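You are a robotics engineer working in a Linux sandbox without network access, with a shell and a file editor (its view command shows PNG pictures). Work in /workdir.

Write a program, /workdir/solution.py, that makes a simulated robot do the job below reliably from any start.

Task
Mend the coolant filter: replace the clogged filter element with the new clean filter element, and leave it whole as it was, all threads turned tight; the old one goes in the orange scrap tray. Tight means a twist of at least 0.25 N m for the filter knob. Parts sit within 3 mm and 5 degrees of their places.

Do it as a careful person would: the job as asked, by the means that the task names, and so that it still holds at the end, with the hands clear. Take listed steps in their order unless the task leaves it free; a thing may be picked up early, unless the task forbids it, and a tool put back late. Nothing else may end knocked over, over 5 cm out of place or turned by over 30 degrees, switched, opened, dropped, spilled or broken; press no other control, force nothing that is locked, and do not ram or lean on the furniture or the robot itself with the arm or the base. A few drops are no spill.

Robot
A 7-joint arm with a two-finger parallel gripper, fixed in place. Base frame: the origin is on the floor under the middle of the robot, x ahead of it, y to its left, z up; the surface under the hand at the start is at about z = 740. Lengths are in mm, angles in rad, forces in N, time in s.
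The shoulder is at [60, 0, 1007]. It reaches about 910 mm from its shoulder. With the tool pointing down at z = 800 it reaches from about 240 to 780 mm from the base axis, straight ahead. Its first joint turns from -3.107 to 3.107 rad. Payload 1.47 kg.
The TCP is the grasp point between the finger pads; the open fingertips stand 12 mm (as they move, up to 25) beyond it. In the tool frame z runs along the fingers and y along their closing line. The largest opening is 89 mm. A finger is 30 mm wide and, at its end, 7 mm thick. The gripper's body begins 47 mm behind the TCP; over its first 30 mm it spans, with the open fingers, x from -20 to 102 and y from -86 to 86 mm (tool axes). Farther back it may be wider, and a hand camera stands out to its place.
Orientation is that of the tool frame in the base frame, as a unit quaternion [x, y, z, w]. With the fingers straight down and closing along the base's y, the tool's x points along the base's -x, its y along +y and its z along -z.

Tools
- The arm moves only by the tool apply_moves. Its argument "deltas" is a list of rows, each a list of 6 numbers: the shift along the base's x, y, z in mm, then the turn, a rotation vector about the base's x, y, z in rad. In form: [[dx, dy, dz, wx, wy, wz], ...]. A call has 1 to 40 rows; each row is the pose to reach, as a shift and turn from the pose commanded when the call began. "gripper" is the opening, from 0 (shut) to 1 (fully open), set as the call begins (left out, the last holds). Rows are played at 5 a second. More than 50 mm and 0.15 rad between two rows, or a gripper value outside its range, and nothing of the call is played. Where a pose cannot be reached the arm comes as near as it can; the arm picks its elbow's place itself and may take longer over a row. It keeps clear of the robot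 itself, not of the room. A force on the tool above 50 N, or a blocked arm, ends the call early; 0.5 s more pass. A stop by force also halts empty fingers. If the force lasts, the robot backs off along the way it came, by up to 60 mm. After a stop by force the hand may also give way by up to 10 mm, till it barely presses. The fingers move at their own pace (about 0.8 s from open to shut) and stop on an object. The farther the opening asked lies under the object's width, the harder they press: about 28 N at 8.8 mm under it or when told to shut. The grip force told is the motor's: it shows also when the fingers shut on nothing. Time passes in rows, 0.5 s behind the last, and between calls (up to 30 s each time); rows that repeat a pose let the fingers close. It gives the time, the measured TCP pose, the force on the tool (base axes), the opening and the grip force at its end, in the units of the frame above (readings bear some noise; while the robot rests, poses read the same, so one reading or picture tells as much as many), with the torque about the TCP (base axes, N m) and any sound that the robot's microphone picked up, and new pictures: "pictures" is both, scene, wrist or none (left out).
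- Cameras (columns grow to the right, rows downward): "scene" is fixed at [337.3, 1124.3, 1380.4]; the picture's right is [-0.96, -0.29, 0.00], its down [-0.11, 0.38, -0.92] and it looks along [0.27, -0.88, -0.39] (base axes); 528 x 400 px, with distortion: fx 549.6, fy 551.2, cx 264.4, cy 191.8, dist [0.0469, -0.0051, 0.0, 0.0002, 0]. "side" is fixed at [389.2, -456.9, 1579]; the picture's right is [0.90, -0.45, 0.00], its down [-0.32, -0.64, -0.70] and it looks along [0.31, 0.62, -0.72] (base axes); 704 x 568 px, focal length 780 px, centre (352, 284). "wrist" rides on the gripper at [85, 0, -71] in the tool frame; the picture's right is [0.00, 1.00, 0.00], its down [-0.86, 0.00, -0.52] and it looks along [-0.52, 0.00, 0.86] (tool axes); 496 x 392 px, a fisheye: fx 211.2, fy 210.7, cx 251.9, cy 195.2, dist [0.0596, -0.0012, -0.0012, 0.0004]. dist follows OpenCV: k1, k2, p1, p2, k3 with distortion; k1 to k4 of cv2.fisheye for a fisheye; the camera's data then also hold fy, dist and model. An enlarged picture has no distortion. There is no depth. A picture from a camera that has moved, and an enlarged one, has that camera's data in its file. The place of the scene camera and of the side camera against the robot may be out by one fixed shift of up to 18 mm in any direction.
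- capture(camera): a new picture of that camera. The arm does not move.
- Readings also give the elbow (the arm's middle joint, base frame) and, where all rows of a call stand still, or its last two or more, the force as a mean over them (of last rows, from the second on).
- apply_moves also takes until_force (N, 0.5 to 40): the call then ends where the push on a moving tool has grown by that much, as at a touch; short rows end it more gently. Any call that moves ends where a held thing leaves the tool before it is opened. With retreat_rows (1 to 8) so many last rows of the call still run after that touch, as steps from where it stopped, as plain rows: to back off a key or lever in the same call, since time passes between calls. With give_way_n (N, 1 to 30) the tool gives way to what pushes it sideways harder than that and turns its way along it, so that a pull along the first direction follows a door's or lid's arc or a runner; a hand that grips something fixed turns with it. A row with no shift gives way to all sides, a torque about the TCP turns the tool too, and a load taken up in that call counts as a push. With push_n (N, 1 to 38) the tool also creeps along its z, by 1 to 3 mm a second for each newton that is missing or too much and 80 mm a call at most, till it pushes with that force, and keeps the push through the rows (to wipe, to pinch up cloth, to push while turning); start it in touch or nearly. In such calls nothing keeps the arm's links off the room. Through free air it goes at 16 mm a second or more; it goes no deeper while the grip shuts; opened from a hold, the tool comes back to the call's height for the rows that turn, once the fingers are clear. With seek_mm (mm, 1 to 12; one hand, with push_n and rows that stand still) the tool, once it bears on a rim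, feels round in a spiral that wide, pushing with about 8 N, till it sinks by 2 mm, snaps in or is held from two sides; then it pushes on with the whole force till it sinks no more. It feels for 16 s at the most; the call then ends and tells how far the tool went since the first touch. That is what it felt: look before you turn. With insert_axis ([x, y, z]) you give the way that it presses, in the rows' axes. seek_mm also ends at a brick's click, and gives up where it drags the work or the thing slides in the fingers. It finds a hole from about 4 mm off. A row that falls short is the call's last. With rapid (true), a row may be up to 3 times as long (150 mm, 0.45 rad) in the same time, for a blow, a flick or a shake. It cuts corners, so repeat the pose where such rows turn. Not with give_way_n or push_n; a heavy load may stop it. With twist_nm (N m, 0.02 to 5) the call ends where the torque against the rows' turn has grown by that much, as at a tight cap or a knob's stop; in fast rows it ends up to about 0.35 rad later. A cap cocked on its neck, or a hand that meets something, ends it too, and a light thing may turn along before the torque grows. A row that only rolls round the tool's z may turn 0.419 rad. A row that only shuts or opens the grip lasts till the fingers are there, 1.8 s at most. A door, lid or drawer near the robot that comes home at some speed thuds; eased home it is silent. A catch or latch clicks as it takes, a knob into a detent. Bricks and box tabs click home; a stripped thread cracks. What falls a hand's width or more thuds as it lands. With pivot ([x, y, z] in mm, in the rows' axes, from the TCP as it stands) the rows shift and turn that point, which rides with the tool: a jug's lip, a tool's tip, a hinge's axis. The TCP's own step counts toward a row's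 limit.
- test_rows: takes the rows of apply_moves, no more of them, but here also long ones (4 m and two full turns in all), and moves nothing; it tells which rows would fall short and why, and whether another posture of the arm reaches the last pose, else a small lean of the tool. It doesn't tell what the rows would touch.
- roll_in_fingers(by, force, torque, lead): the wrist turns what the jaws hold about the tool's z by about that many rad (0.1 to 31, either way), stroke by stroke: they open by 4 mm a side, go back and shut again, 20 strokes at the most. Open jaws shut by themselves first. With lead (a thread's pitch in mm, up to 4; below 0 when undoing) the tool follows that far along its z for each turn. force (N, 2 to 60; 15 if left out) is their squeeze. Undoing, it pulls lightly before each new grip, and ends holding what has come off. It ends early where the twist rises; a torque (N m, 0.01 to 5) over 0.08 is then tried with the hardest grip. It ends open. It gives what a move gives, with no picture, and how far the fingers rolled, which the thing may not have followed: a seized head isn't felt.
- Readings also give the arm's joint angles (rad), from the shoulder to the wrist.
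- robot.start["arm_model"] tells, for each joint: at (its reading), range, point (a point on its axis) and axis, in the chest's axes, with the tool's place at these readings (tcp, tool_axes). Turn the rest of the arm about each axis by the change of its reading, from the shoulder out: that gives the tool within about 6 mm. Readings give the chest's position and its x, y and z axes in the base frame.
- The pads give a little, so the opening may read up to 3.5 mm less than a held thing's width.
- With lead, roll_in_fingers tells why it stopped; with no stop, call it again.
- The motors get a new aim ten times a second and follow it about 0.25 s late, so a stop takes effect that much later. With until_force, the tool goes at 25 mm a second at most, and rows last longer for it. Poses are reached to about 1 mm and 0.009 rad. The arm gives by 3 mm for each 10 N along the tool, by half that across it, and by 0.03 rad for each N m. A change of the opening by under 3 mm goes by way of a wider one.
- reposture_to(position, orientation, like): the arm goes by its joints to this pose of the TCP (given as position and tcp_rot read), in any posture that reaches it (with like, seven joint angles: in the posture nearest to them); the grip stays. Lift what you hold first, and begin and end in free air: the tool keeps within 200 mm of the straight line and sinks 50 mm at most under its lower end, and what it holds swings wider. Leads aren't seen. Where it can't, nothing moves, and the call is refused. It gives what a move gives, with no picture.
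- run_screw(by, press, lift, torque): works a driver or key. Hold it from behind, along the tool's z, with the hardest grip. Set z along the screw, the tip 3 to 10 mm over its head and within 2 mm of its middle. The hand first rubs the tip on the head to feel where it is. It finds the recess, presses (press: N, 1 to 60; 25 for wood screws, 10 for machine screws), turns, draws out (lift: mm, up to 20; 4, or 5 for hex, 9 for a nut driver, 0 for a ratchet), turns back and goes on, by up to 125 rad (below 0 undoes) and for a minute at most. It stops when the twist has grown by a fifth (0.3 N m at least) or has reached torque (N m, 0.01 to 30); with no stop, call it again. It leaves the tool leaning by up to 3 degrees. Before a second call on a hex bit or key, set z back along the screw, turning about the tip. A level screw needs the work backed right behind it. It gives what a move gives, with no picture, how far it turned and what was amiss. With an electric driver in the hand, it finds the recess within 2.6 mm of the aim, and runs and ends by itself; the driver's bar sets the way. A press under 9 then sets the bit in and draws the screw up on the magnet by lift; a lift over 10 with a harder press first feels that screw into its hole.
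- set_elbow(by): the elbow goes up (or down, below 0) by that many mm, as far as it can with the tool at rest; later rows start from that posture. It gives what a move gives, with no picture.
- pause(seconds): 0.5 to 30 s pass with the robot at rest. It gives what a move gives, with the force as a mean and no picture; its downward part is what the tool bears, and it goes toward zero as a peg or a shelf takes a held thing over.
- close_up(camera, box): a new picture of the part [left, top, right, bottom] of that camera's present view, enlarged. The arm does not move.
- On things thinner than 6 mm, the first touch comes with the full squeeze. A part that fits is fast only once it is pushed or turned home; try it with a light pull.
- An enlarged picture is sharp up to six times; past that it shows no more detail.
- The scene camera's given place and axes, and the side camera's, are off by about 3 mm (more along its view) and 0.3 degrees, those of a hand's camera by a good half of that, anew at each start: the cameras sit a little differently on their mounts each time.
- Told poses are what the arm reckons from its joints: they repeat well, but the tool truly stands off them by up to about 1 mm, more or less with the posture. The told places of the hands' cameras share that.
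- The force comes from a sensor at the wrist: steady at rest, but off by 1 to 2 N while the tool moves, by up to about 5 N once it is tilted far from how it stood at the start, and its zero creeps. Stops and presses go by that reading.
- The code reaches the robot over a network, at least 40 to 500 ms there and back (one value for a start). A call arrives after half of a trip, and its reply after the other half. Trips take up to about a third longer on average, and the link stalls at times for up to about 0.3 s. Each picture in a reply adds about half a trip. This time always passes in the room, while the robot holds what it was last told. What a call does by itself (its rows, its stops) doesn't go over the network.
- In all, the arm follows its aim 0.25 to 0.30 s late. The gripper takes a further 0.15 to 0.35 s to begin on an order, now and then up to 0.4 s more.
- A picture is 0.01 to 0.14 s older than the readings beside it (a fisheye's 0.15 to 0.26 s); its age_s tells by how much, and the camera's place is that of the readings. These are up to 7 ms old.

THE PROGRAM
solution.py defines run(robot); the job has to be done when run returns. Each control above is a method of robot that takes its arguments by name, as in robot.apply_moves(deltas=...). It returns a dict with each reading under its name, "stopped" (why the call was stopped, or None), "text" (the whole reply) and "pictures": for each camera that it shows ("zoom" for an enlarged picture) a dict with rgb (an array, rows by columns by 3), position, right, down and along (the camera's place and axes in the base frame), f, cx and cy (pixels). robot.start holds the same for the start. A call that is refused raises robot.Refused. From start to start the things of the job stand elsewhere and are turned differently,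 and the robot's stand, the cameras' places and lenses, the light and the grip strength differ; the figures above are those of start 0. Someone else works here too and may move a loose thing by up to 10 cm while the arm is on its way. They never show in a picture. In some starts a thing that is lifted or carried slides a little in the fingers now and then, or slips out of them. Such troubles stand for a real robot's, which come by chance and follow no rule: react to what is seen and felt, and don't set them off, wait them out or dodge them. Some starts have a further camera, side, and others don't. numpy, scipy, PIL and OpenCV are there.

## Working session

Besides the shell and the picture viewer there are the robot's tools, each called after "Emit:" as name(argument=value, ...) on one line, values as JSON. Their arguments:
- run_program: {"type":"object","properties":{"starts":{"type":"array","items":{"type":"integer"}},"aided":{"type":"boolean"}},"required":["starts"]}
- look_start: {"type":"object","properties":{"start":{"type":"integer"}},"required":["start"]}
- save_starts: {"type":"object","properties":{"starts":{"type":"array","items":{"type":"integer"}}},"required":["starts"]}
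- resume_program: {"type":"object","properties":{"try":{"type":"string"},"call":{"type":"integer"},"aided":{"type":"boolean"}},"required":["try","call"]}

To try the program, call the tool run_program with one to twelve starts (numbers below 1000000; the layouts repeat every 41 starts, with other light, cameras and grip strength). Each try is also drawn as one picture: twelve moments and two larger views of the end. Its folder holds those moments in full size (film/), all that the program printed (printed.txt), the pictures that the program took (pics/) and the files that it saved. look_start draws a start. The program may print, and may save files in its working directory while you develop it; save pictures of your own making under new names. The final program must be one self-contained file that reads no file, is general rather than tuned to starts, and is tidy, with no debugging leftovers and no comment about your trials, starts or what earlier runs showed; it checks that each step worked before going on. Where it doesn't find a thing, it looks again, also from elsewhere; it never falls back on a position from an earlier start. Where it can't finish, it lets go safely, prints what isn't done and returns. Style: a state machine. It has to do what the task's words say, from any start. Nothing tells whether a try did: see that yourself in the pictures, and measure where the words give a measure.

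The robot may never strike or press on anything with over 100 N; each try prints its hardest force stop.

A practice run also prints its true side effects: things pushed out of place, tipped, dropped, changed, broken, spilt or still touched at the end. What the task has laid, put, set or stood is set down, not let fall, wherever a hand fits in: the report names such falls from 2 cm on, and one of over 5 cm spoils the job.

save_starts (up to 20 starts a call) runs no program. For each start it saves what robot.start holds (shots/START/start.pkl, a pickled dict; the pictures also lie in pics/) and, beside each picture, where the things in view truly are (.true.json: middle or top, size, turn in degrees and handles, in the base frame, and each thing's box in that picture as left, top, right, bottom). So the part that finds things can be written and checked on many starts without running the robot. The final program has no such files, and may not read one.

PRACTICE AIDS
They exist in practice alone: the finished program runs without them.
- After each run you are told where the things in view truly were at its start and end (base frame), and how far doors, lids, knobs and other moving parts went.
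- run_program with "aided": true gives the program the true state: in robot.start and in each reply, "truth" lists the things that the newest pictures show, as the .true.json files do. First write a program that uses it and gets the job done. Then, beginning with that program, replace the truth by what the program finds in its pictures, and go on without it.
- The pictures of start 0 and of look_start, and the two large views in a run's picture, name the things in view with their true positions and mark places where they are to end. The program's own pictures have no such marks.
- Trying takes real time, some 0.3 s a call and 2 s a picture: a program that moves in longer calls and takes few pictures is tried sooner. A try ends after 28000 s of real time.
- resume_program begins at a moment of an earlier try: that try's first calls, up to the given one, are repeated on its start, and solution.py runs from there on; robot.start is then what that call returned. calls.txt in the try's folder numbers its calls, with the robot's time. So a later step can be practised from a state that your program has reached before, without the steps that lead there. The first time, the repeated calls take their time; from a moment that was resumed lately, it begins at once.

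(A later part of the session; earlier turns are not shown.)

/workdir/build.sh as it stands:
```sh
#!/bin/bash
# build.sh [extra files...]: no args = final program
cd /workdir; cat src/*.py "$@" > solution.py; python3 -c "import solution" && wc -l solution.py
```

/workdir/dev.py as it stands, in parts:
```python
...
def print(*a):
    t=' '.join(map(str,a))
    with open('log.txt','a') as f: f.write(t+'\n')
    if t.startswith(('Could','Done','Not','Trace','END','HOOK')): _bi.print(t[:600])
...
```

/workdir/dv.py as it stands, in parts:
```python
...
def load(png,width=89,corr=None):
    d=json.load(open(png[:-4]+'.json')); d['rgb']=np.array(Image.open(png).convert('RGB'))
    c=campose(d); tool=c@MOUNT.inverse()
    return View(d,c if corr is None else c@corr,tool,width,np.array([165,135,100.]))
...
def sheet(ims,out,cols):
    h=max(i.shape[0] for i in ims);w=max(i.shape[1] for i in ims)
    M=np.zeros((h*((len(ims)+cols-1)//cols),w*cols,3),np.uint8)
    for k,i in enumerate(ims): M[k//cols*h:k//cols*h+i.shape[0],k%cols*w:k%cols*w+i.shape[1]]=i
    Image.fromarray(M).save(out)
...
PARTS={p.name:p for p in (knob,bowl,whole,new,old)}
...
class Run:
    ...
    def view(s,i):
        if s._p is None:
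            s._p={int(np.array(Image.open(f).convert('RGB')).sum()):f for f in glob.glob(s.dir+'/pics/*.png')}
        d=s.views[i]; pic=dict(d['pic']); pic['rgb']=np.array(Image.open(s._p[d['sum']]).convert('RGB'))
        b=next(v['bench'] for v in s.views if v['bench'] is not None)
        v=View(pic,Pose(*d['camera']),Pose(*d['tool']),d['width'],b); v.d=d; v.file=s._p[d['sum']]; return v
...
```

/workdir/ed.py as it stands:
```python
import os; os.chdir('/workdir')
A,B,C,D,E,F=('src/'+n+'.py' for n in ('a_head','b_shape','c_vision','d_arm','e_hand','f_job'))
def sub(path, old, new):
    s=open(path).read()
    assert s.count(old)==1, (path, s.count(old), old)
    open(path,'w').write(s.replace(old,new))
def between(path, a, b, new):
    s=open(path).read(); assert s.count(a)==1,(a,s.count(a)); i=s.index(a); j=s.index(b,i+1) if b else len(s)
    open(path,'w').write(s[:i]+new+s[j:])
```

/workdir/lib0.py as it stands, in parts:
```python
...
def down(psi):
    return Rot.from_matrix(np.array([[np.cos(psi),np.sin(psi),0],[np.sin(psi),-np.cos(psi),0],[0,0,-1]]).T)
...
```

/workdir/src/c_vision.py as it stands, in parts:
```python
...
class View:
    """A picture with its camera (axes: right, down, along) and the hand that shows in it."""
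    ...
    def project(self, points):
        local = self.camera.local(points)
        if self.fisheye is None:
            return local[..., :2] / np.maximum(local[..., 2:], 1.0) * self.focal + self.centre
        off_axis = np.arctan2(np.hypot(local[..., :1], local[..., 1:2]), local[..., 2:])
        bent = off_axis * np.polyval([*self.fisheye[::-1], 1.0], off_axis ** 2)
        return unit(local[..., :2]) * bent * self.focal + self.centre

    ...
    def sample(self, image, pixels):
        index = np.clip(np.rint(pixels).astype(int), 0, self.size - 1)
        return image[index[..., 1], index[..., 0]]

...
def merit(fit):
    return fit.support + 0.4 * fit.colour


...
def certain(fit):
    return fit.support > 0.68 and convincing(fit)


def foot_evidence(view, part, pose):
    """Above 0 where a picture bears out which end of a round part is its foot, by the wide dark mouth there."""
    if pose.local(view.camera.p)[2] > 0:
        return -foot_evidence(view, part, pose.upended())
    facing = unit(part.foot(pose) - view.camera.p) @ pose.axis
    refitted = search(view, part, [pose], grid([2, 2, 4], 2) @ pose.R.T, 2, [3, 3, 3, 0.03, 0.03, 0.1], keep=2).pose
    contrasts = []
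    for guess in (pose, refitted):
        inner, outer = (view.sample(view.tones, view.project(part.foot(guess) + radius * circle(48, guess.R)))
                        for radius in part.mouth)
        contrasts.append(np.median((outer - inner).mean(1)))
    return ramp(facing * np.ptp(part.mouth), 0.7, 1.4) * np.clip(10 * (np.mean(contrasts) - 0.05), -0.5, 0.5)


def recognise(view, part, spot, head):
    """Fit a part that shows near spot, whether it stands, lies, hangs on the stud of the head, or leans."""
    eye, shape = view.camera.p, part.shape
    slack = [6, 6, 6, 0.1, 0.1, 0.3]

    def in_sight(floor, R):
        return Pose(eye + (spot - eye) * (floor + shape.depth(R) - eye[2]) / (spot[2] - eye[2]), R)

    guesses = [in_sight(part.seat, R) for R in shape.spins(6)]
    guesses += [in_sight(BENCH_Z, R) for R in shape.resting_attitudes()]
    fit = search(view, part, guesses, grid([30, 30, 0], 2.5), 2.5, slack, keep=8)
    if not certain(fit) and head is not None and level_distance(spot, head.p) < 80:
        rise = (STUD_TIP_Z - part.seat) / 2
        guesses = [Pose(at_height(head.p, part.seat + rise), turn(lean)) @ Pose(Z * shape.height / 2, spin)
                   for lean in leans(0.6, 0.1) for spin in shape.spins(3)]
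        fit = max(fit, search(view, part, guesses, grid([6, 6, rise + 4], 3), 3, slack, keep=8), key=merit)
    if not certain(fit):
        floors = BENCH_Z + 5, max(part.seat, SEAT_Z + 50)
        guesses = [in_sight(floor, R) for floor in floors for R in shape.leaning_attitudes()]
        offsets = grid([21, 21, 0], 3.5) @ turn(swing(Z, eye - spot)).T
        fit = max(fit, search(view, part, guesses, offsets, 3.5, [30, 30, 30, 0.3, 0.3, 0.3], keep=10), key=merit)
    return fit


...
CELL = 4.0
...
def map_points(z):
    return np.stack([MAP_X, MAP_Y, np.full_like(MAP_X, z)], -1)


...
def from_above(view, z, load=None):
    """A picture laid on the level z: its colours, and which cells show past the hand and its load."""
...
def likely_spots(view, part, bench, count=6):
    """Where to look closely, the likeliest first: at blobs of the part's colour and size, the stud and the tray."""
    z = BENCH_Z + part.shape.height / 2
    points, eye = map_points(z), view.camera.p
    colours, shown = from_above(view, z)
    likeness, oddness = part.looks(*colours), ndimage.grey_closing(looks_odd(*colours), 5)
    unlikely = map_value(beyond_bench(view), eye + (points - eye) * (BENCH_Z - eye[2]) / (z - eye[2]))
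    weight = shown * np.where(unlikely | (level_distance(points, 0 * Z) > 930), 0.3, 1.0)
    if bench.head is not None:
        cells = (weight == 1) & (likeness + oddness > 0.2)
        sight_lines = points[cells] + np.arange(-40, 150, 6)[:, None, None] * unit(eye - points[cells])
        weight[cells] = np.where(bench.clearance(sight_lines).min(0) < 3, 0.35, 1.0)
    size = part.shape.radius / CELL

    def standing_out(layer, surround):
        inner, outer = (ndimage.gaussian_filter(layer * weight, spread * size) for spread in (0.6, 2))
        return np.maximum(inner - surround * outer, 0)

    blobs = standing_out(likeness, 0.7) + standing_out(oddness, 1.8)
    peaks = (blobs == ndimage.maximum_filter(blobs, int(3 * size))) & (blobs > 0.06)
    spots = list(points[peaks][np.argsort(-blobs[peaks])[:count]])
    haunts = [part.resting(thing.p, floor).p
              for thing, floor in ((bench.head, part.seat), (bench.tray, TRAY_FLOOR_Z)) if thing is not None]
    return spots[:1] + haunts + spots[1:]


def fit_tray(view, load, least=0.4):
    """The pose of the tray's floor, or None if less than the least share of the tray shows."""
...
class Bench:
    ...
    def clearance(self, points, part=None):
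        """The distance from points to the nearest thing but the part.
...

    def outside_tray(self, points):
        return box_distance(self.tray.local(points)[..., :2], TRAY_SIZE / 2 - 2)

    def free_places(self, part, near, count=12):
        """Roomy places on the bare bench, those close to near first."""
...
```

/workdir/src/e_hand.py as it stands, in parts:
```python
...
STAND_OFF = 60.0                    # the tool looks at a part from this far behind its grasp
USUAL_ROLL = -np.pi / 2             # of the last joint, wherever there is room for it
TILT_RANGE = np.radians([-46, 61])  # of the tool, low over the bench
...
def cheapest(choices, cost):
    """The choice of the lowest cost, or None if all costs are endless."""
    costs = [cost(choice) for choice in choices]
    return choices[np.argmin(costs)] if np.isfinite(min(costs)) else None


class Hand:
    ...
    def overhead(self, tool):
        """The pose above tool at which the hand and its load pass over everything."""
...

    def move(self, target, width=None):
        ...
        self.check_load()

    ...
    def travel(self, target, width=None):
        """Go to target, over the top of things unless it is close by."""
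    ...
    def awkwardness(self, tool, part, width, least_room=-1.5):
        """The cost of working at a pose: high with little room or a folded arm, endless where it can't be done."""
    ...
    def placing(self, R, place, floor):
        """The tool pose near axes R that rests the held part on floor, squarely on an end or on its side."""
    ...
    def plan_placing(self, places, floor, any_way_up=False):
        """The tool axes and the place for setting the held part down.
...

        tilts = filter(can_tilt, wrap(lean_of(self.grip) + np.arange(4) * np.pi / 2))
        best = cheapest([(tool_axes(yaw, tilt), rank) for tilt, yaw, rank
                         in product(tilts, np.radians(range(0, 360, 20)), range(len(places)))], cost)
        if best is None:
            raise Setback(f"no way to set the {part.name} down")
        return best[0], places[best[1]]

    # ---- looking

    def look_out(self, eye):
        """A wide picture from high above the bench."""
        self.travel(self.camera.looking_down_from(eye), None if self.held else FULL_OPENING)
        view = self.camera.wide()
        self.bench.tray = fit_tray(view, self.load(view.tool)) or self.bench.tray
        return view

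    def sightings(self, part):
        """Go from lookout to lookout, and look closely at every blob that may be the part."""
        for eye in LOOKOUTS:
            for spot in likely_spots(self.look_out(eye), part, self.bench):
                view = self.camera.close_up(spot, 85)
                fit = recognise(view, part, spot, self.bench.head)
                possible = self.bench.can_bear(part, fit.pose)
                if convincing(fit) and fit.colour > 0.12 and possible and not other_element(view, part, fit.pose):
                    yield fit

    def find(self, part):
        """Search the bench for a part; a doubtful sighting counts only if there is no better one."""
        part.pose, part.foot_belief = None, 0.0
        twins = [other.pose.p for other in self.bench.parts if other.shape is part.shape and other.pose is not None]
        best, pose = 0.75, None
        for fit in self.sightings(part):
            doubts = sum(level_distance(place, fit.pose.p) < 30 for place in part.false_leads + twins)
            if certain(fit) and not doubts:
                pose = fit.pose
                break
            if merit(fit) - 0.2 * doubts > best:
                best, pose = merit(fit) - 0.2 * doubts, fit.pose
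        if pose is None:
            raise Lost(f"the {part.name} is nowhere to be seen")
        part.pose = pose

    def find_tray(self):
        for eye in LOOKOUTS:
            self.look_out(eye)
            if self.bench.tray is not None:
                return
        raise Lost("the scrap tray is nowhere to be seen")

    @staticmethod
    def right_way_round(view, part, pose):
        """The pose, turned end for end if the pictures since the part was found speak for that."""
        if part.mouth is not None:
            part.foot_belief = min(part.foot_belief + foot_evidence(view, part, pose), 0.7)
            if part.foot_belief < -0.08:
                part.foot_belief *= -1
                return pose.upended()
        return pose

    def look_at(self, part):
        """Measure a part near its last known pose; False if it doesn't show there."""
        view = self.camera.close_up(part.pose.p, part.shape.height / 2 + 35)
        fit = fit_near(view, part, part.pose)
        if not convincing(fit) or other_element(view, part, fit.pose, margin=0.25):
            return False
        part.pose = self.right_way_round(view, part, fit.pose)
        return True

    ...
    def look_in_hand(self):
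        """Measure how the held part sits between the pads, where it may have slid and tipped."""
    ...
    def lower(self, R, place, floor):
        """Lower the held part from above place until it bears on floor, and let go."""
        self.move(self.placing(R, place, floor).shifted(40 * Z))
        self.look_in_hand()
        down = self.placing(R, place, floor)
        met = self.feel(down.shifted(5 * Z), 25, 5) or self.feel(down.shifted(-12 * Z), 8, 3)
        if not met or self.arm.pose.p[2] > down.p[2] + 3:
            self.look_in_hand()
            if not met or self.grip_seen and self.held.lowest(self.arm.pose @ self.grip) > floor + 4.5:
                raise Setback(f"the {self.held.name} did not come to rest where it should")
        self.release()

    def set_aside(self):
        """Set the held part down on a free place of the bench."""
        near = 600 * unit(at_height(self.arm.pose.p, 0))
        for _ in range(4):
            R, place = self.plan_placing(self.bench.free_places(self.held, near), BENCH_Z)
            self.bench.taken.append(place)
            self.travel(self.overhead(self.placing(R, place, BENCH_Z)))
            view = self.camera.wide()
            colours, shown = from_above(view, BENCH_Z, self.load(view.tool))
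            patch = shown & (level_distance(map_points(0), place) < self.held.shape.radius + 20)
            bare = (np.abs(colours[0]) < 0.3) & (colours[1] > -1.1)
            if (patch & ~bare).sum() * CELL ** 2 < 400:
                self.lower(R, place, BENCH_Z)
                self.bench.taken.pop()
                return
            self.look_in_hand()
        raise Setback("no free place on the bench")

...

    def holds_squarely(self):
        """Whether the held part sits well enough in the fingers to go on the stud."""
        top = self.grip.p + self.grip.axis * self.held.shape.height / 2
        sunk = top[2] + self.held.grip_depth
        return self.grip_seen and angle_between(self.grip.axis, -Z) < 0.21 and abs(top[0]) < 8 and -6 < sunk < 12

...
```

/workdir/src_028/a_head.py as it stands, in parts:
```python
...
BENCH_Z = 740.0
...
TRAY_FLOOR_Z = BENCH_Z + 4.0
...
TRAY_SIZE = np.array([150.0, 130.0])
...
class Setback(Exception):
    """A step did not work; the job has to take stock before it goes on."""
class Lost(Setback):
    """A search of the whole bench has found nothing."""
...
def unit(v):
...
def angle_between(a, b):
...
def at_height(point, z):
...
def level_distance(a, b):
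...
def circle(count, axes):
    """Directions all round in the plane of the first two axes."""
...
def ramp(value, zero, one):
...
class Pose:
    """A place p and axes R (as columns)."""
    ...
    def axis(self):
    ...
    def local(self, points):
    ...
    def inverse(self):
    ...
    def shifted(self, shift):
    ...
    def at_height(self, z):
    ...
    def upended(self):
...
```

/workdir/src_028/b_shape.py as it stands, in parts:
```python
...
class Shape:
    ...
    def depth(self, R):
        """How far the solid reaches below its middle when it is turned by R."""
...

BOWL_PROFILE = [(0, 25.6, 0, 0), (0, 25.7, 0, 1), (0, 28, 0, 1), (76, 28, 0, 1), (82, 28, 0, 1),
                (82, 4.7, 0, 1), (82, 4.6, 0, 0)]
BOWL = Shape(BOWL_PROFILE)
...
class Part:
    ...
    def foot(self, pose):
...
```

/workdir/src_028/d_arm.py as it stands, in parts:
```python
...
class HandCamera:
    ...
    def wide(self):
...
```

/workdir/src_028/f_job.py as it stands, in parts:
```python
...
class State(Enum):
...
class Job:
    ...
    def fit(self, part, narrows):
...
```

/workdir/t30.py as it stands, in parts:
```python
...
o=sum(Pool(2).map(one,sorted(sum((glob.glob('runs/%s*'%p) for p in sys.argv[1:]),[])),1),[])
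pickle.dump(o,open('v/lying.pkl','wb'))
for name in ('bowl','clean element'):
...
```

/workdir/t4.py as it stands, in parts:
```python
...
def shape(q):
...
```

```bash
cd /workdir && cat > t31.py <<'E'
from dv import *
o=pickle.load(open('v/lying.pkl','rb'))
R={}
def V(x):
    if x['run'] not in R: R[x['run']]=Run(x['run'])
    return R[x['run']].view(x['view'])
sel=[x for x in o if x['ev']<-0.08]+[x for x in o if abs(x['ev'])<=0.08 and x['part']=='bowl' and x['dist']<260][::4]+[x for x in o if abs(x['ev'])<=0.08 and x['part']=='bowl' and x['dist']>260][::3]
ims=[]
for x in sel[:20]:
    v=V(x); P=Pose(x['p'],x['R']); part=PARTS[x['part']]
    im=cv2.resize((255*(v.rgb/255)**0.7).astype(np.uint8),(380,380)); s=380/v.size
    cv2.circle(im,tuple(np.int32(v.project(part.foot(P))*s)),4,(255,0,0),-1)
    cv2.putText(im,f"{x['ev']:.2f} f{x['facing']:.2f} d{x['dist']:.0f}",(5,20),0,0.6,(0,255,0),2); ims.append(im)
sheet(ims,'v/o.png',5)
views=[]
for x in o:
    v=V(x); x['file']=v.file; x['d']=v.d; x['bench']=v.bench_colour
pickle.dump(o,open('v/lying.pkl','wb'))
E
time python3 t31.py
```

```text
real	1m10.978s
user	0m58.910s
sys	0m1.549s
```

View /workdir/v/o.png

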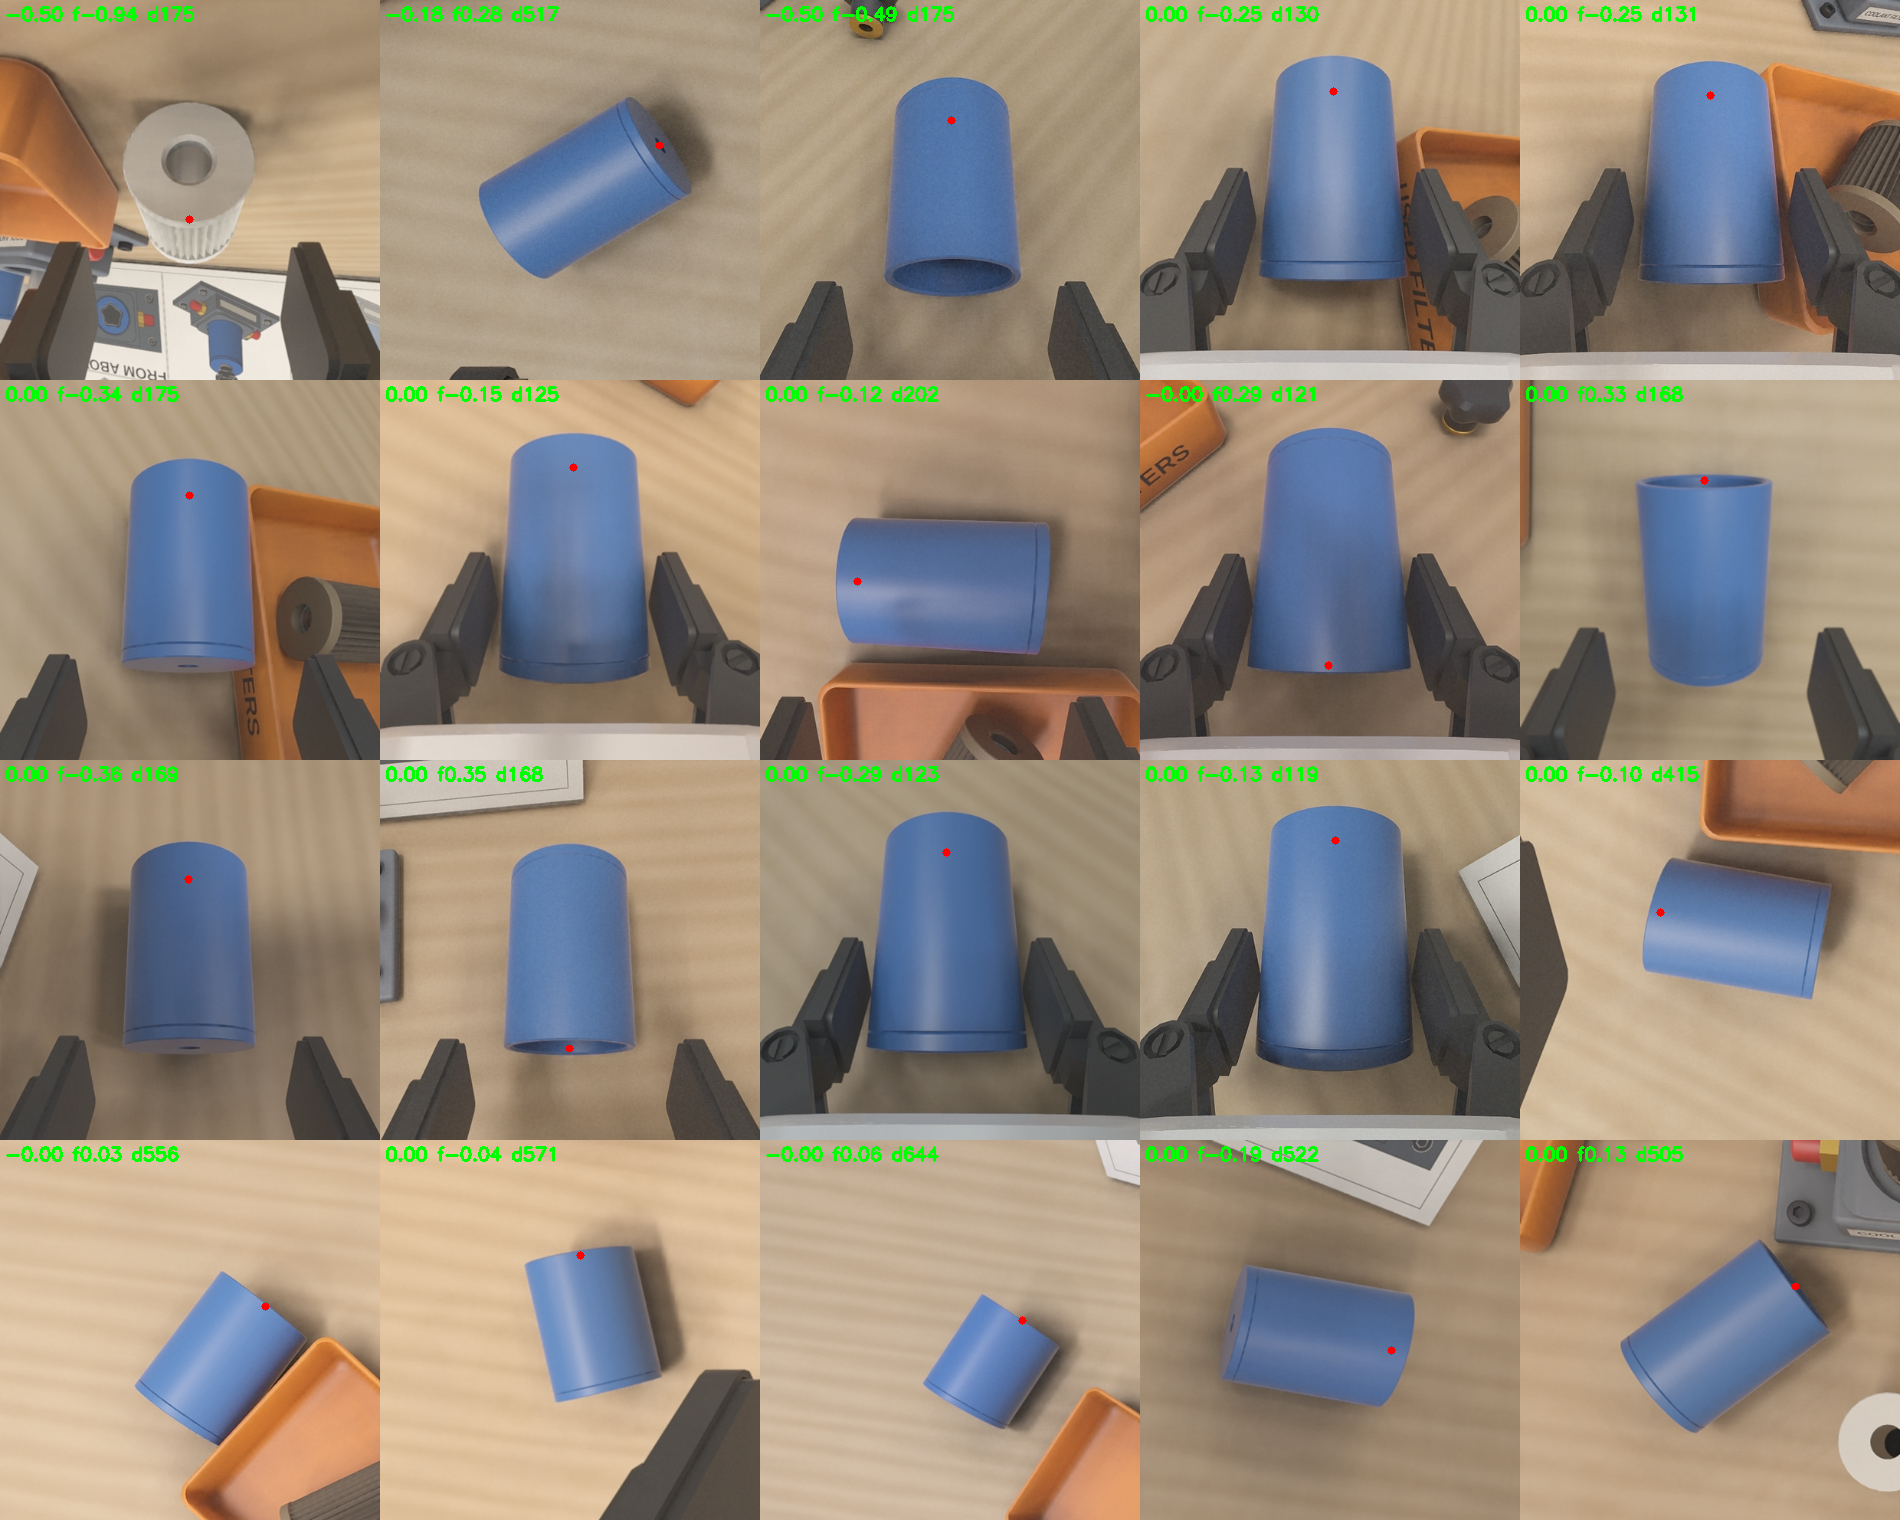

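```bash
cd /workdir && cat > t32.py <<'E'
from dv import *
o=pickle.load(open('v/lying.pkl','rb'))
def V(x):
    d=x['d']; pic=dict(d['pic']); pic['rgb']=np.array(Image.open(x['file']).convert('RGB'))
    return View(pic,Pose(*d['camera']),Pose(*d['tool']),d['width'],x['bench'])
def groove(view, part, pose):
    outward = circle(72, pose.R)
    outward = outward[outward @ unit(view.camera.p - pose.p) > 0.6]
    if len(outward)<5: return 0.
    heights = part.shape.height / 2 - 6 + np.arange(-3, 3.01, 0.25)
    rings = pose.p + part.shape.radius * outward + heights[:, None, None] * pose.axis
    tone = view.sample(view.tones, view.project(rings)).mean((1, 2))
    return (np.minimum(tone[:-8], tone[8:]) - tone[4:-4]).max()
rows=[]
for x in o:
    if x['part']!='bowl': continue
    v=V(x); P=Pose(x['p'],x['R'])
    a,b=groove(v,bowl,P),groove(v,bowl,P.upended())
    rows.append((max(a,0)-max(b,0),a,b,x['ev'],x['facing'],x['dist']))
rows=np.array(sorted(rows)); np.set_printoptions(precision=3)
print(rows[:45]); print(np.percentile(rows[abs(rows[:,3])<0.08,0],[0,5,10,25,50,90])); print(np.percentile(rows[:,2],[50,90,97]))
E
time python3 t32.py
```

```text
[[ -0.192   0.003   0.195  -0.178   0.283 516.738]
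 [ -0.015   0.001   0.015   0.017   0.287 492.262]
 [ -0.012   0.      0.012  -0.5    -0.489 174.781]
 [ -0.001   0.002   0.002   0.332   0.444 171.989]
 [ -0.     -0.      0.      0.5    -0.669 169.685]
 [ -0.      0.001   0.001   0.487  -0.63  648.248]
 [ -0.     -0.003   0.      0.5     0.653 169.322]
 [ -0.      0.002   0.002   0.5    -0.541 572.951]
 [  0.      0.      0.      0.348  -0.803 712.129]
 [  0.      0.      0.      0.367  -0.794 717.317]
 [  0.      0.      0.      0.5    -0.998 129.572]
 [  0.      0.      0.      0.5    -0.998 131.669]
 [  0.      0.      0.      0.5    -0.997 131.2  ]
 [  0.      0.      0.      0.5    -0.993 134.032]
 [  0.      0.      0.      0.5    -0.954 177.906]
 [  0.      0.      0.      0.5    -0.953 178.598]
 [  0.      0.      0.      0.5    -0.95  172.967]
 [  0.      0.      0.      0.5    -0.95  178.656]
 [  0.      0.      0.      0.5    -0.949 177.393]
 [  0.      0.      0.      0.5    -0.943 184.515]
 [  0.      0.      0.      0.5    -0.94  182.058]
 [  0.      0.      0.      0.5    -0.851 119.159]
 [  0.      0.      0.      0.5     0.862 179.765]
 [  0.      0.      0.      0.5     0.874 176.785]
 [  0.      0.      0.      0.5     0.882 177.599]
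 [  0.      0.      0.      0.5     0.883 177.902]
 [  0.      0.      0.      0.5     0.921 174.559]
 [  0.      0.      0.      0.5     0.926 177.664]
 [  0.      0.      0.      0.5     0.931 179.192]
 [  0.      0.      0.      0.5     0.941 182.164]
 [  0.      0.      0.      0.5     0.944 178.455]
 [  0.      0.      0.      0.5     0.951 177.544]
 [  0.      0.      0.      0.5     0.955 176.386]
 [  0.      0.001   0.001   0.5    -0.552 545.631]
 [  0.      0.002   0.001   0.      0.162 489.579]
 [  0.001   0.002   0.002   0.5    -0.614 592.663]
 [  0.004   0.005   0.001   0.      0.327 167.59 ]
 [  0.004   0.004   0.      0.213  -0.701 824.067]
 [  0.007   0.007  -0.001   0.468   0.466 180.419]
 [  0.01    0.011   0.001   0.5    -0.635 166.761]
 [  0.012   0.013   0.001   0.412   0.461 173.86 ]
 [  0.013   0.015   0.002   0.5     0.783 171.358]
 [  0.018   0.018  -0.001   0.307   0.457 173.482]
 [  0.018   0.019   0.001   0.403  -0.503 738.009]
 [  0.019   0.019  -0.      0.      0.332 163.962]]
[-0.015  0.019  0.037  0.091  0.153  0.21 ]
[0.001 0.003 0.004]
real	0m2.799s
user	0m2.809s
sys	0m0.131s
```

```bash
cd /workdir && cp -r src src_029 && python3 - <<'E'
from ed import *
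sub(C,'''def foot_evidence(view, part, pose):
    """Above 0 where a picture bears out which end of a round part is its foot, by the wide dark mouth there."""
    if pose.local(view.camera.p)[2] > 0:
        return -foot_evidence(view, part, pose.upended())''','''def mouth_evidence(view, part, pose):
    """Above 0 where a picture bears out which end of a round part is its foot, by the wide dark mouth there."""
    if pose.local(view.camera.p)[2] > 0:
        return -mouth_evidence(view, part, pose.upended())''')
sub(C,'''def recognise(view, part, spot, head):''','''def groove_evidence(view, pose):
    """Above 0 where a picture of the bowl's side shows the fine dark groove under its top."""
    outward = circle(72, pose.R)
    outward = outward[outward @ unit(view.camera.p - pose.p) > 0.6]
    if len(outward) < 8:
        return 0.0
    heights = BOWL_GROOVE - BOWL.height / 2 + np.linspace(-3, 3, 25)
    arcs = pose.p + BOWL.radius * outward + heights[:, None, None] * pose.axis
    tones = view.sample(view.tones, view.project(arcs)).mean((1, 2))
    return 0.5 * ramp((np.minimum(tones[:-8], tones[8:]) - tones[4:-4]).max(), 0.01, 0.1)


def recognise(view, part, spot, head):''')
sub(B,'''BOWL_PROFILE = [(0, 25.6, 0, 0), (0, 25.7, 0, 1), (0, 28, 0, 1), (76, 28, 0, 1), (82, 28, 0, 1),''','''BOWL_GROOVE = 76
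BOWL_PROFILE = [(0, 25.6, 0, 0), (0, 25.7, 0, 1), (0, 28, 0, 1), (BOWL_GROOVE, 28, 0, 1), (82, 28, 0, 1),''')
sub(E,'''        if part.mouth is not None:
            part.foot_belief = min(part.foot_belief + foot_evidence(view, part, pose), 0.7)
            if part.foot_belief < -0.08:
                part.foot_belief *= -1
                return pose.upended()
        return pose
''','''        part.foot_belief = min(part.foot_belief + foot_evidence(view, part, pose), 0.7)
        if part.foot_belief < -0.08:
            part.foot_belief *= -1
            return pose.upended()
        return pose
''')
sub(C,'''def recognise(view, part, spot, head):''','''def foot_evidence(view, part, pose):
    """Above 0 where a picture shows that pose has the ends of a round part the right way round."""
    evidence = mouth_evidence(view, part, pose) if part.mouth else 0.0
    if part.shape is BOWL:
        evidence += groove_evidence(view, pose) - groove_evidence(view, pose.upended())
    return evidence


def recognise(view, part, spot, head):''')
sub(E,'''                    yield fit
''','''                    yield fit._replace(pose=fit.pose.upended()) if foot_evidence(view, part, fit.pose) < -0.08 else fit
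''')
E
cat > t33.py <<'E'
from dv import *
import sys
from multiprocessing import Pool
def one(d):
    try: r=Run(d[5:])
    except Exception: return []
    out=[]; last=None
    for f in r.fits:
        if f['part'] not in('bowl','clean element') or f['sup']<0.55 or f['sup']+.4*f['col']<.75 or not f['truth']: continue
        x=r.views[f['view']]; t=f['truth']; far=np.linalg.norm(f['p']-x['camera'][0])>260
        if np.linalg.norm(f['p']-t['centre'])>12 or t['tilt']>20 or last==f['view'] or (f['part']!='bowl' and not far): continue
        last=f['view']; P=Pose(f['p'],f['R'])
        if P.axis[2]<0: P=P.upended()
        v=r.view(f['view'])
        out.append((round(foot_evidence(v,PARTS[f['part']],P),2),f['part'],far,d[5:],f['call']))
    return out
o=sorted(sum(Pool(2).map(one,sorted(sum((glob.glob('runs/%s*'%p) for p in sys.argv[1:]),[])),1),[]))
for k in (('bowl',False),('bowl',True),('clean element',True)):
    e=[x for x in o if x[1:3]==k]
    if e: print(k,len(e),np.percentile([x[0] for x in e],[0,5,25,50,95])); print(*e[:5],sep='\n')
E
time python3 t33.py 024 025 026 027 028
```

```text
('bowl', False) 742 [0.07 0.27 0.35 0.42 0.5 ]
(np.float64(0.07), 'bowl', np.False_, '025_start179', 333)
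(np.float64(0.07), 'bowl', np.False_, '028_start248', 190)
(np.float64(0.13), 'bowl', np.False_, '024_start136', 238)
(np.float64(0.14), 'bowl', np.False_, '028_start263', 198)
(np.float64(0.18), 'bowl', np.False_, '025_start182', 257)
('bowl', True) 29 [0.45 0.46 0.48 0.5  0.5 ]
(np.float64(0.45), 'bowl', np.True_, '027_start221', 81)
(np.float64(0.46), 'bowl', np.True_, '026_start172', 159)
(np.float64(0.46), 'bowl', np.True_, '028_start260', 217)
(np.float64(0.47), 'bowl', np.True_, '026_start167', 163)
(np.float64(0.47), 'bowl', np.True_, '026_start172', 169)
('clean element', True) 85 [0.2  0.27 0.48 0.5  0.5 ]
(np.float64(0.2), 'clean element', np.True_, '025_start177', 200)
(np.float64(0.25), 'clean element', np.True_, '025_start169', 191)
(np.float64(0.25), 'clean element', np.True_, '026_start216', 157)
(np.float64(0.26), 'clean element', np.True_, '025_start179', 290)
(np.float64(0.27), 'clean element', np.True_, '025_start181', 166)
real	2m38.080s
user	4m49.935s
sys	0m13.328s
```

```bash
cd /workdir && python3 - <<'E'
from ed import *
sub(E,'''                    yield fit._replace(pose=fit.pose.upended()) if foot_evidence(view, part, fit.pose) < -0.08 else fit
''','''                    yield view, fit
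''')
between(E,'''        best, pose = 0.75, None
''','''    def find_tray''','''        best, sighting = 0.75, None
        for view, fit in self.sightings(part):
            doubts = sum(level_distance(place, fit.pose.p) < 30 for place in part.false_leads + twins)
            if certain(fit) and not doubts:
                sighting = view, fit.pose
                break
            if merit(fit) - 0.2 * doubts > best:
                best, sighting = merit(fit) - 0.2 * doubts, (view, fit.pose)
        if sighting is None:
            raise Lost(f"the {part.name} is nowhere to be seen")
        part.pose = self.right_way_round(part, *sighting)

''')
s=open(E).read()
s=s.replace('def right_way_round(view, part, pose)','def right_way_round(part, view, pose)').replace('self.right_way_round(view, part, ','self.right_way_round(part, view, ')
open(E,'w').write(s)
E
grep -n right_way_round src/*.py; ls runs/029_start300; for r in 011 012 013 014 024 029; do echo $r $(cat runs/${r}_*/printed.txt | grep -c "slipped") $(cat runs/${r}_*/printed.txt | grep -c "clogged element slipped"); done; cat runs/029_start300/printed.txt
```

```text
src/e_hand.py:250:        part.pose = self.right_way_round(part, *sighting)
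src/e_hand.py:260:    def right_way_round(part, view, pose):
src/e_hand.py:274:        part.pose = self.right_way_round(part, view, fit.pose)
src/e_hand.py:318:            self.grip = tool.inverse() @ self.right_way_round(part, view, best.pose)
calls.txt
film
film.png
pics
printed.txt
solution.py
011 1 1
012 0 0
013 26 3
014 1 0
024 24 12
029 5 1
Could not put the clogged element in the scrap tray: the clogged element slipped out of the fingers
Could not put the bowl back: a move was stopped: stopped in row 8: the held thing left the tool; the commanded pose is now the measured one
Could not put the bowl back: a move was stopped: stopped in row 8: the held thing left the tool; the commanded pose is now the measured one
Could not put the bowl back: a move was stopped: stopped in row 12: the held thing left the tool; the commanded pose is now the measured one
Could not put the bowl back: the bowl slipped out of the fingers
Could not put the bowl back: the bowl is nowhere to be seen
Could not put the bowl back: the bowl is nowhere to be seen
Could not put the bowl back: the bowl is nowhere to be seen
Not done: put the bowl back; start the knob on its thread; screw the knob down; make sure that the knob is tight; look the work over
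```

```bash
cd /workdir && cat > t34.py <<'E'
from dv import *
import sys
n=0;ev=[]
for d in sorted(sum((glob.glob('runs/%s*'%p) for p in sys.argv[1:]),[])):
    try: r=Run(d[5:])
    except Exception: continue
    n+=1; last=None
    fs={f['view']:f for f in r.fits if f['sup']>0.6}
    for f in fs.values():
        x=r.views[f['view']]; part=PARTS[f['part']]; g=Pose(*x['tool']).inverse()@Pose(f['p'],f['R'])
        held=abs(x['width']-part.shape.girth+2)<3.5 and np.linalg.norm(g.p)<60
        if held and last and last[0] is part:
            dz=(g.p[2]+part.shape.depth(-g.R))-(last[1].p[2]+part.shape.depth(-last[1].R))
            if abs(dz)>1.5: ev.append((round(dz,1),d[5:],f['part'],f['call'],round(np.degrees(angle_between(g.axis,last[1].axis)))))
        last=(part,g) if held else None
print(n,len(ev)); print(*[e for e in sorted(ev) if e[0]>0],sep='\n')
E
python3 t34.py 011 012 013 017 019 02[0-8] | tail -70
```

```text
164 53
(np.float64(1.7), '013_start18', 'clean element', 158, 1)
(np.float64(1.8), '026_start167', 'knob', 283, 1)
(np.float64(2.0), '019_start6', 'knob', 61, 4)
(np.float64(2.2), '028_start254', 'bowl', 323, 1)
(np.float64(2.6), '011_start10', 'bowl', 71, 0)
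(np.float64(2.6), '017_start41', 'clean element', 525, 1)
(np.float64(2.8), '026_start170', 'knob', 259, 0)
(np.float64(3.4), '011_start12', 'knob', 39, 9)
(np.float64(3.4), '026_start168', 'knob', 380, 5)
(np.float64(3.6), '026_start165', 'knob', 333, 0)
(np.float64(3.7), '028_start258', 'bowl', 210, 0)
(np.float64(3.8), '027_start224', 'bowl', 92, 179)
(np.float64(3.9), '024_start141', 'clean element', 197, 5)
(np.float64(4.1), '021_start83', 'knob', 204, 0)
(np.float64(4.1), '021_start86', 'knob', 218, 1)
(np.float64(4.1), '024_start132', 'clean element', 275, 0)
(np.float64(4.3), '027_start213', 'knob', 205, 1)
(np.float64(4.5), '011_start7', 'clean element', 110, 1)
(np.float64(4.5), '022_start98', 'bowl', 298, 1)
(np.float64(4.7), '013_start19', 'clean element', 165, 0)
(np.float64(5.1), '021_start88', 'knob', 253, 1)
(np.float64(5.3), '020_start19', 'bowl', 91, 0)
(np.float64(6.3), '019_start6', 'bowl', 221, 0)
(np.float64(6.4), '025_start183', 'bowl', 176, 179)
(np.float64(6.6), '027_start215', 'knob', 236, 0)
(np.float64(6.7), '020_start10', 'bowl', 85, 0)
(np.float64(8.2), '013_start15', 'clean element', 508, 5)
(np.float64(8.8), '013_start48', 'clogged element', 86, 0)
(np.float64(9.1), '021_start92', 'knob', 324, 1)
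(np.float64(13.7), '025_start164', 'clean element', 181, 1)
(np.float64(15.0), '028_start254', 'clogged element', 133, 1)
(np.float64(15.5), '021_start83', 'clean element', 120, 3)
(np.float64(15.9), '028_start247', 'clean element', 125, 4)
(np.float64(16.0), '028_start263', 'clogged element', 96, 3)
(np.float64(18.1), '028_start256', 'clogged element', 102, 7)
(np.float64(21.0), '021_start87', 'clean element', 162, 9)
(np.float64(22.3), '013_start18', 'bowl', 71, 0)
```

```bash
cd /workdir && python3 - <<'E'
from ed import *
sub(E,'''USUAL_ROLL = -np.pi / 2 ''','''HOVER = 42.0                        # a part is set down from this height, which clears the tray's rim
USUAL_ROLL = -np.pi / 2 ''')
sub(E,'''        self.move(self.placing(R, place, floor).shifted(40 * Z))
''','''        self.move(self.placing(R, place, floor + HOVER))
''')
sub(E,'''    # ---- looking
''','''    def plan_entry(self, R):
        """The nearest place beside the tray with a clear, low way into it for the held part, or None."""
        middle = self.bench.tray.p

        def cost(entry):
            way = [self.placing(R, place, TRAY_FLOOR_Z + HOVER) for place in np.linspace(entry, middle, 8)]
            if self.bench.clearance(np.array([self.load(tool) for tool in way])).min() < 8:
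                return np.inf
            return (0.01 * level_distance(entry, self.arm.pose.p)
                    + max(self.awkwardness(tool, self.held, self.arm.width) for tool in way))

        return cheapest(middle + TRAY_SIZE.max() * circle(24, np.eye(3)), cost)

    # ---- looking
''')
between(E,'''    def set_aside(self):''','''    def holds_squarely''','''    def bare_under_load(self, R, place):
        """Carry the held part over place; True if the bench is bare there."""
        self.travel(self.overhead(self.placing(R, place, BENCH_Z)))
        view = self.camera.wide()
        colours, shown = from_above(view, BENCH_Z, self.load(view.tool))
        patch = shown & (level_distance(map_points(0), place) < self.held.shape.radius + 20)
        bare = (np.abs(colours[0]) < 0.3) & (colours[1] > -1.1)
        return (patch & ~bare).sum() * CELL ** 2 < 400

    def set_aside(self):
        """Set the held part down on a free place of the bench."""
        near = 600 * unit(at_height(self.arm.pose.p, 0))
        for _ in range(4):
            R, place = self.plan_placing(self.bench.free_places(self.held, near), BENCH_Z)
            self.bench.taken.append(place)
            if self.bare_under_load(R, place):
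                self.lower(R, place, BENCH_Z)
                self.bench.taken.pop()
                return
            self.look_in_hand()
        raise Setback("no free place on the bench")

    def set_in_tray(self):
        """Bring the held part down beside the tray, carry it in just over the rim, and set it down."""
        for _ in range(5):
            if self.bench.tray is None:
                self.find_tray()
            R, place = self.plan_placing([self.bench.tray.p], TRAY_FLOOR_Z, any_way_up=True)
            entry = self.plan_entry(R)
            if entry is not None and self.bare_under_load(R, entry):
                self.look_in_hand()
                for stop in (entry, place):
                    self.move(self.placing(R, stop, TRAY_FLOOR_Z + HOVER))
            else:
                self.travel(self.placing(R, place, TRAY_FLOOR_Z + HOVER))
            view = self.camera.wide()
            glimpse = fit_tray(view, self.load(view.tool), least=0.12)
            if glimpse is not None and level_distance(glimpse.p, place) < 14:
                return self.lower(R, place, TRAY_FLOOR_Z)
            self.bench.tray = None
        raise Setback("the scrap tray is not where it seemed to be")

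''')
E
./build.sh dev.py; cat t29.py | head -40; cat h_any.py; python3 - <<'E'
import json,glob
for s in range(20):
    f=glob.glob(f'/workdir/shots/{s}/pics/*scene*.true.json')
    if not f: continue
    t=json.load(open(f[0])); t=t if isinstance(t,list) else t.get('things',t)
    print(s,[(x['name'][:12],[int(v) for v in (x.get('centre') or x.get('top'))[:2]]) for x in t if x['name'] in('filter bowl','clean filter element','orange scrap tray')])
E
```

```text
1823 solution.py
exec(open('t27.py').read().split("j=job('027_start217'")[0])
j=job('028_start250',[730,30,740]); j.clogged.pose=j.clogged.resting(j.bench.head.p,776)
j.bowl.pose=Pose([761.8,-211.3,766],turn(swing(Z,unit(np.array([-.17,.99,0])))))
for p in (Pose([750,-208,775]),Pose([746,-313,762],turn(Y*np.pi/2))):
    j.clean.pose=p; print([o.name for o in j.bench.neighbours(j.bowl)]); show(j,j.bowl)

def _hook(job,spy):
    rng=np.random.default_rng()
    hand,arm=job.hand,job.arm; p0=arm.play
    steps=[State.REMOVE_KNOB,State.START_KNOB,State.REMOVE_BOWL,State.FIT_BOWL,State.SCRAP_ELEMENT,State.FIT_ELEMENT]
    todo={steps[i]:(rng.uniform(-25,14),rng.choice([0,0,8,20,35])) for i in rng.choice(6,3,replace=False)}
    def play(poses,**o):
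        if hand.held is not None and job.step in todo and 'gripper' not in o and 'push_n' not in o:
            h,r=todo[job.step]; going_on=job.step in (State.START_KNOB,State.FIT_BOWL,State.FIT_ELEMENT)
            if hand.held is job.knob: h=abs(h)/2
            for k,P in enumerate(poses):
                f=hand.held.foot(P@hand.grip); d=level_distance(f,job.bench.head.p)
                if r: hit=d<r if going_on else d>r
                else: hit=d<4 and (f[2]<STUD_TIP_Z+h if going_on else f[2]>STUD_TIP_Z+min(h,12))
                if hit:
                    del todo[job.step]; w=arm.width
                    p0(poses[:k+1],**o); p0([arm.pose]*2,gripper=(w+6)/89); spy.pause(seconds=1)
                    print('HOOK dropped',hand.held.name,'foot',f-at_height(job.bench.head.p,STUD_TIP_Z))
                    p0([arm.pose]*2,gripper=(2*hand.held.shape.radius-14)/89)
                    return False
        return p0(poses,**o)
    arm.play=play
0 [('clean filter', [621, 6]), ('filter bowl', [730, 30]), ('orange scrap', [648, 258])]
1 [('clean filter', [591, 26]), ('filter bowl', [730, 130]), ('orange scrap', [629, 367])]
2 [('clean filter', [444, -83]), ('filter bowl', [680, -20]), ('orange scrap', [565, 181])]
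3 [('clean filter', [703, 88]), ('filter bowl', [630, 30]), ('orange scrap', [511, 286])]
4 [('clean filter', [750, -208]), ('filter bowl', [730, 30]), ('orange scrap', [595, 271])]
5 [('clean filter', [489, 82]), ('filter bowl', [630, 80]), ('orange scrap', [645, 328])]
6 [('clean filter', [692, -54]), ('filter bowl', [630, 130]), ('orange scrap', [586, 370])]
7 [('clean filter', [460, 59]), ('filter bowl', [630, 130]), ('orange scrap', [614, 378])]
8 [('clean filter', [644, -111]), ('filter bowl', [730, -20]), ('orange scrap', [607, 224])]
9 [('clean filter', [704, -123]), ('filter bowl', [680, 130]), ('orange scrap', [564, 311])]
10 [('clean filter', [583, -34]), ('filter bowl', [630, 130]), ('orange scrap', [487, 233])]
11 [('clean filter', [644, -45]), ('filter bowl', [630, 130]), ('orange scrap', [515, 335])]
12 [('clean filter', [607, 30]), ('filter bowl', [730, 30]), ('orange scrap', [626, 197])]
13 [('clean filter', [439, -93]), ('filter bowl', [630, 80]), ('orange scrap', [562, 290])]
14 [('clean filter', [646, -67]), ('filter bowl', [680, 80]), ('orange scrap', [621, 339])]
15 [('clean filter', [566, -49]), ('filter bowl', [630, 130]), ('orange scrap', [456, 244])]
16 [('clean filter', [814, -49]), ('filter bowl', [680, -20]), ('orange scrap', [556, 201])]
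17 [('clean filter', [557, 164]), ('filter bowl', [680, 80]), ('orange scrap', [666, 289])]
18 [('clean filter', [485, -239]), ('filter bowl', [630, -20]), ('orange scrap', [498, 225])]
19 [('clean filter', [680, -100]), ('filter bowl', [730, 80]), ('orange scrap', [612, 258])]
```

```bash
cd /workdir && python3 - <<'E'
from ed import *
sub(E,'''        return cheapest(middle + TRAY_SIZE.max() * circle(24, np.eye(3)), cost)
''','''        distance = np.hypot(*TRAY_SIZE) / 2 + self.held.shape.radius + 5
        return cheapest(middle + distance * circle(24, np.eye(3)), cost)
''')
sub(E,'''np.linspace(entry, middle, 8)]
            if self.bench.clearance(np.array([self.load(tool) for tool in way])).min() < 8:''','''np.linspace(entry, middle, 6)]
            if self.bench.clearance(np.array([self.load(tool)[::4] for tool in way])).min() < 9:''')
between(E,'''    def bare_under_load''','''    def set_aside''','''    def clear_under_load(self, R, place):
        """Carry the held part over place; True if nothing unexpected shows on the bench there."""
        self.travel(self.overhead(self.placing(R, place, BENCH_Z)))
        view = self.camera.wide()
        colours, shown = from_above(view, BENCH_Z, self.load(view.tool))
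        points = map_points(BENCH_Z)
        patch = shown & (level_distance(points, place) < self.held.shape.radius + 20)
        bare = (np.abs(colours[0]) < 0.3) & (colours[1] > -1.1)
        unexpected = ~bare[patch] & ~self.bench.accounts_for(points[patch], view.camera.p)
        return unexpected.sum() * CELL ** 2 < 400

''')
s=open(E).read().replace('bare_under_load','clear_under_load'); open(E,'w').write(s)
sub(C,'''        sight_lines = points[cells] + np.arange(-40, 150, 6)[:, None, None] * unit(eye - points[cells])
        weight[cells] = np.where(bench.clearance(sight_lines).min(0) < 3, 0.35, 1.0)
''','''        weight[cells] = np.where(bench.accounts_for(points[cells], eye), 0.35, 1.0)
''')
sub(C,'''    def outside_tray(self, points):''','''    def accounts_for(self, points, eye):
        """Which points are in line with a known thing, as seen from eye."""
        sight_lines = points + np.arange(-40, 150, 6)[:, None, None] * unit(eye - points)
        return self.clearance(sight_lines).min(0) < 3

    def outside_tray(self, points):''')
E
cat > h_entry.py <<'E'

def _hook(job,spy):
    hand=job.hand; e0,c0=hand.plan_entry,hand.clear_under_load
    def e(R):
        c=_tm.process_time(); p=e0(R); print('HOOK entry',p,f'{_tm.process_time()-c:.1f}s'); return p
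    def c(R,p):
        r=c0(R,p); print('HOOK clear',hand.held.name,p,r); return r
    hand.plan_entry,hand.clear_under_load=e,c
    job.fit_element=lambda: State.DONE
E
./build.sh dev.py h_entry.py
```

```text
1839 solution.py
```

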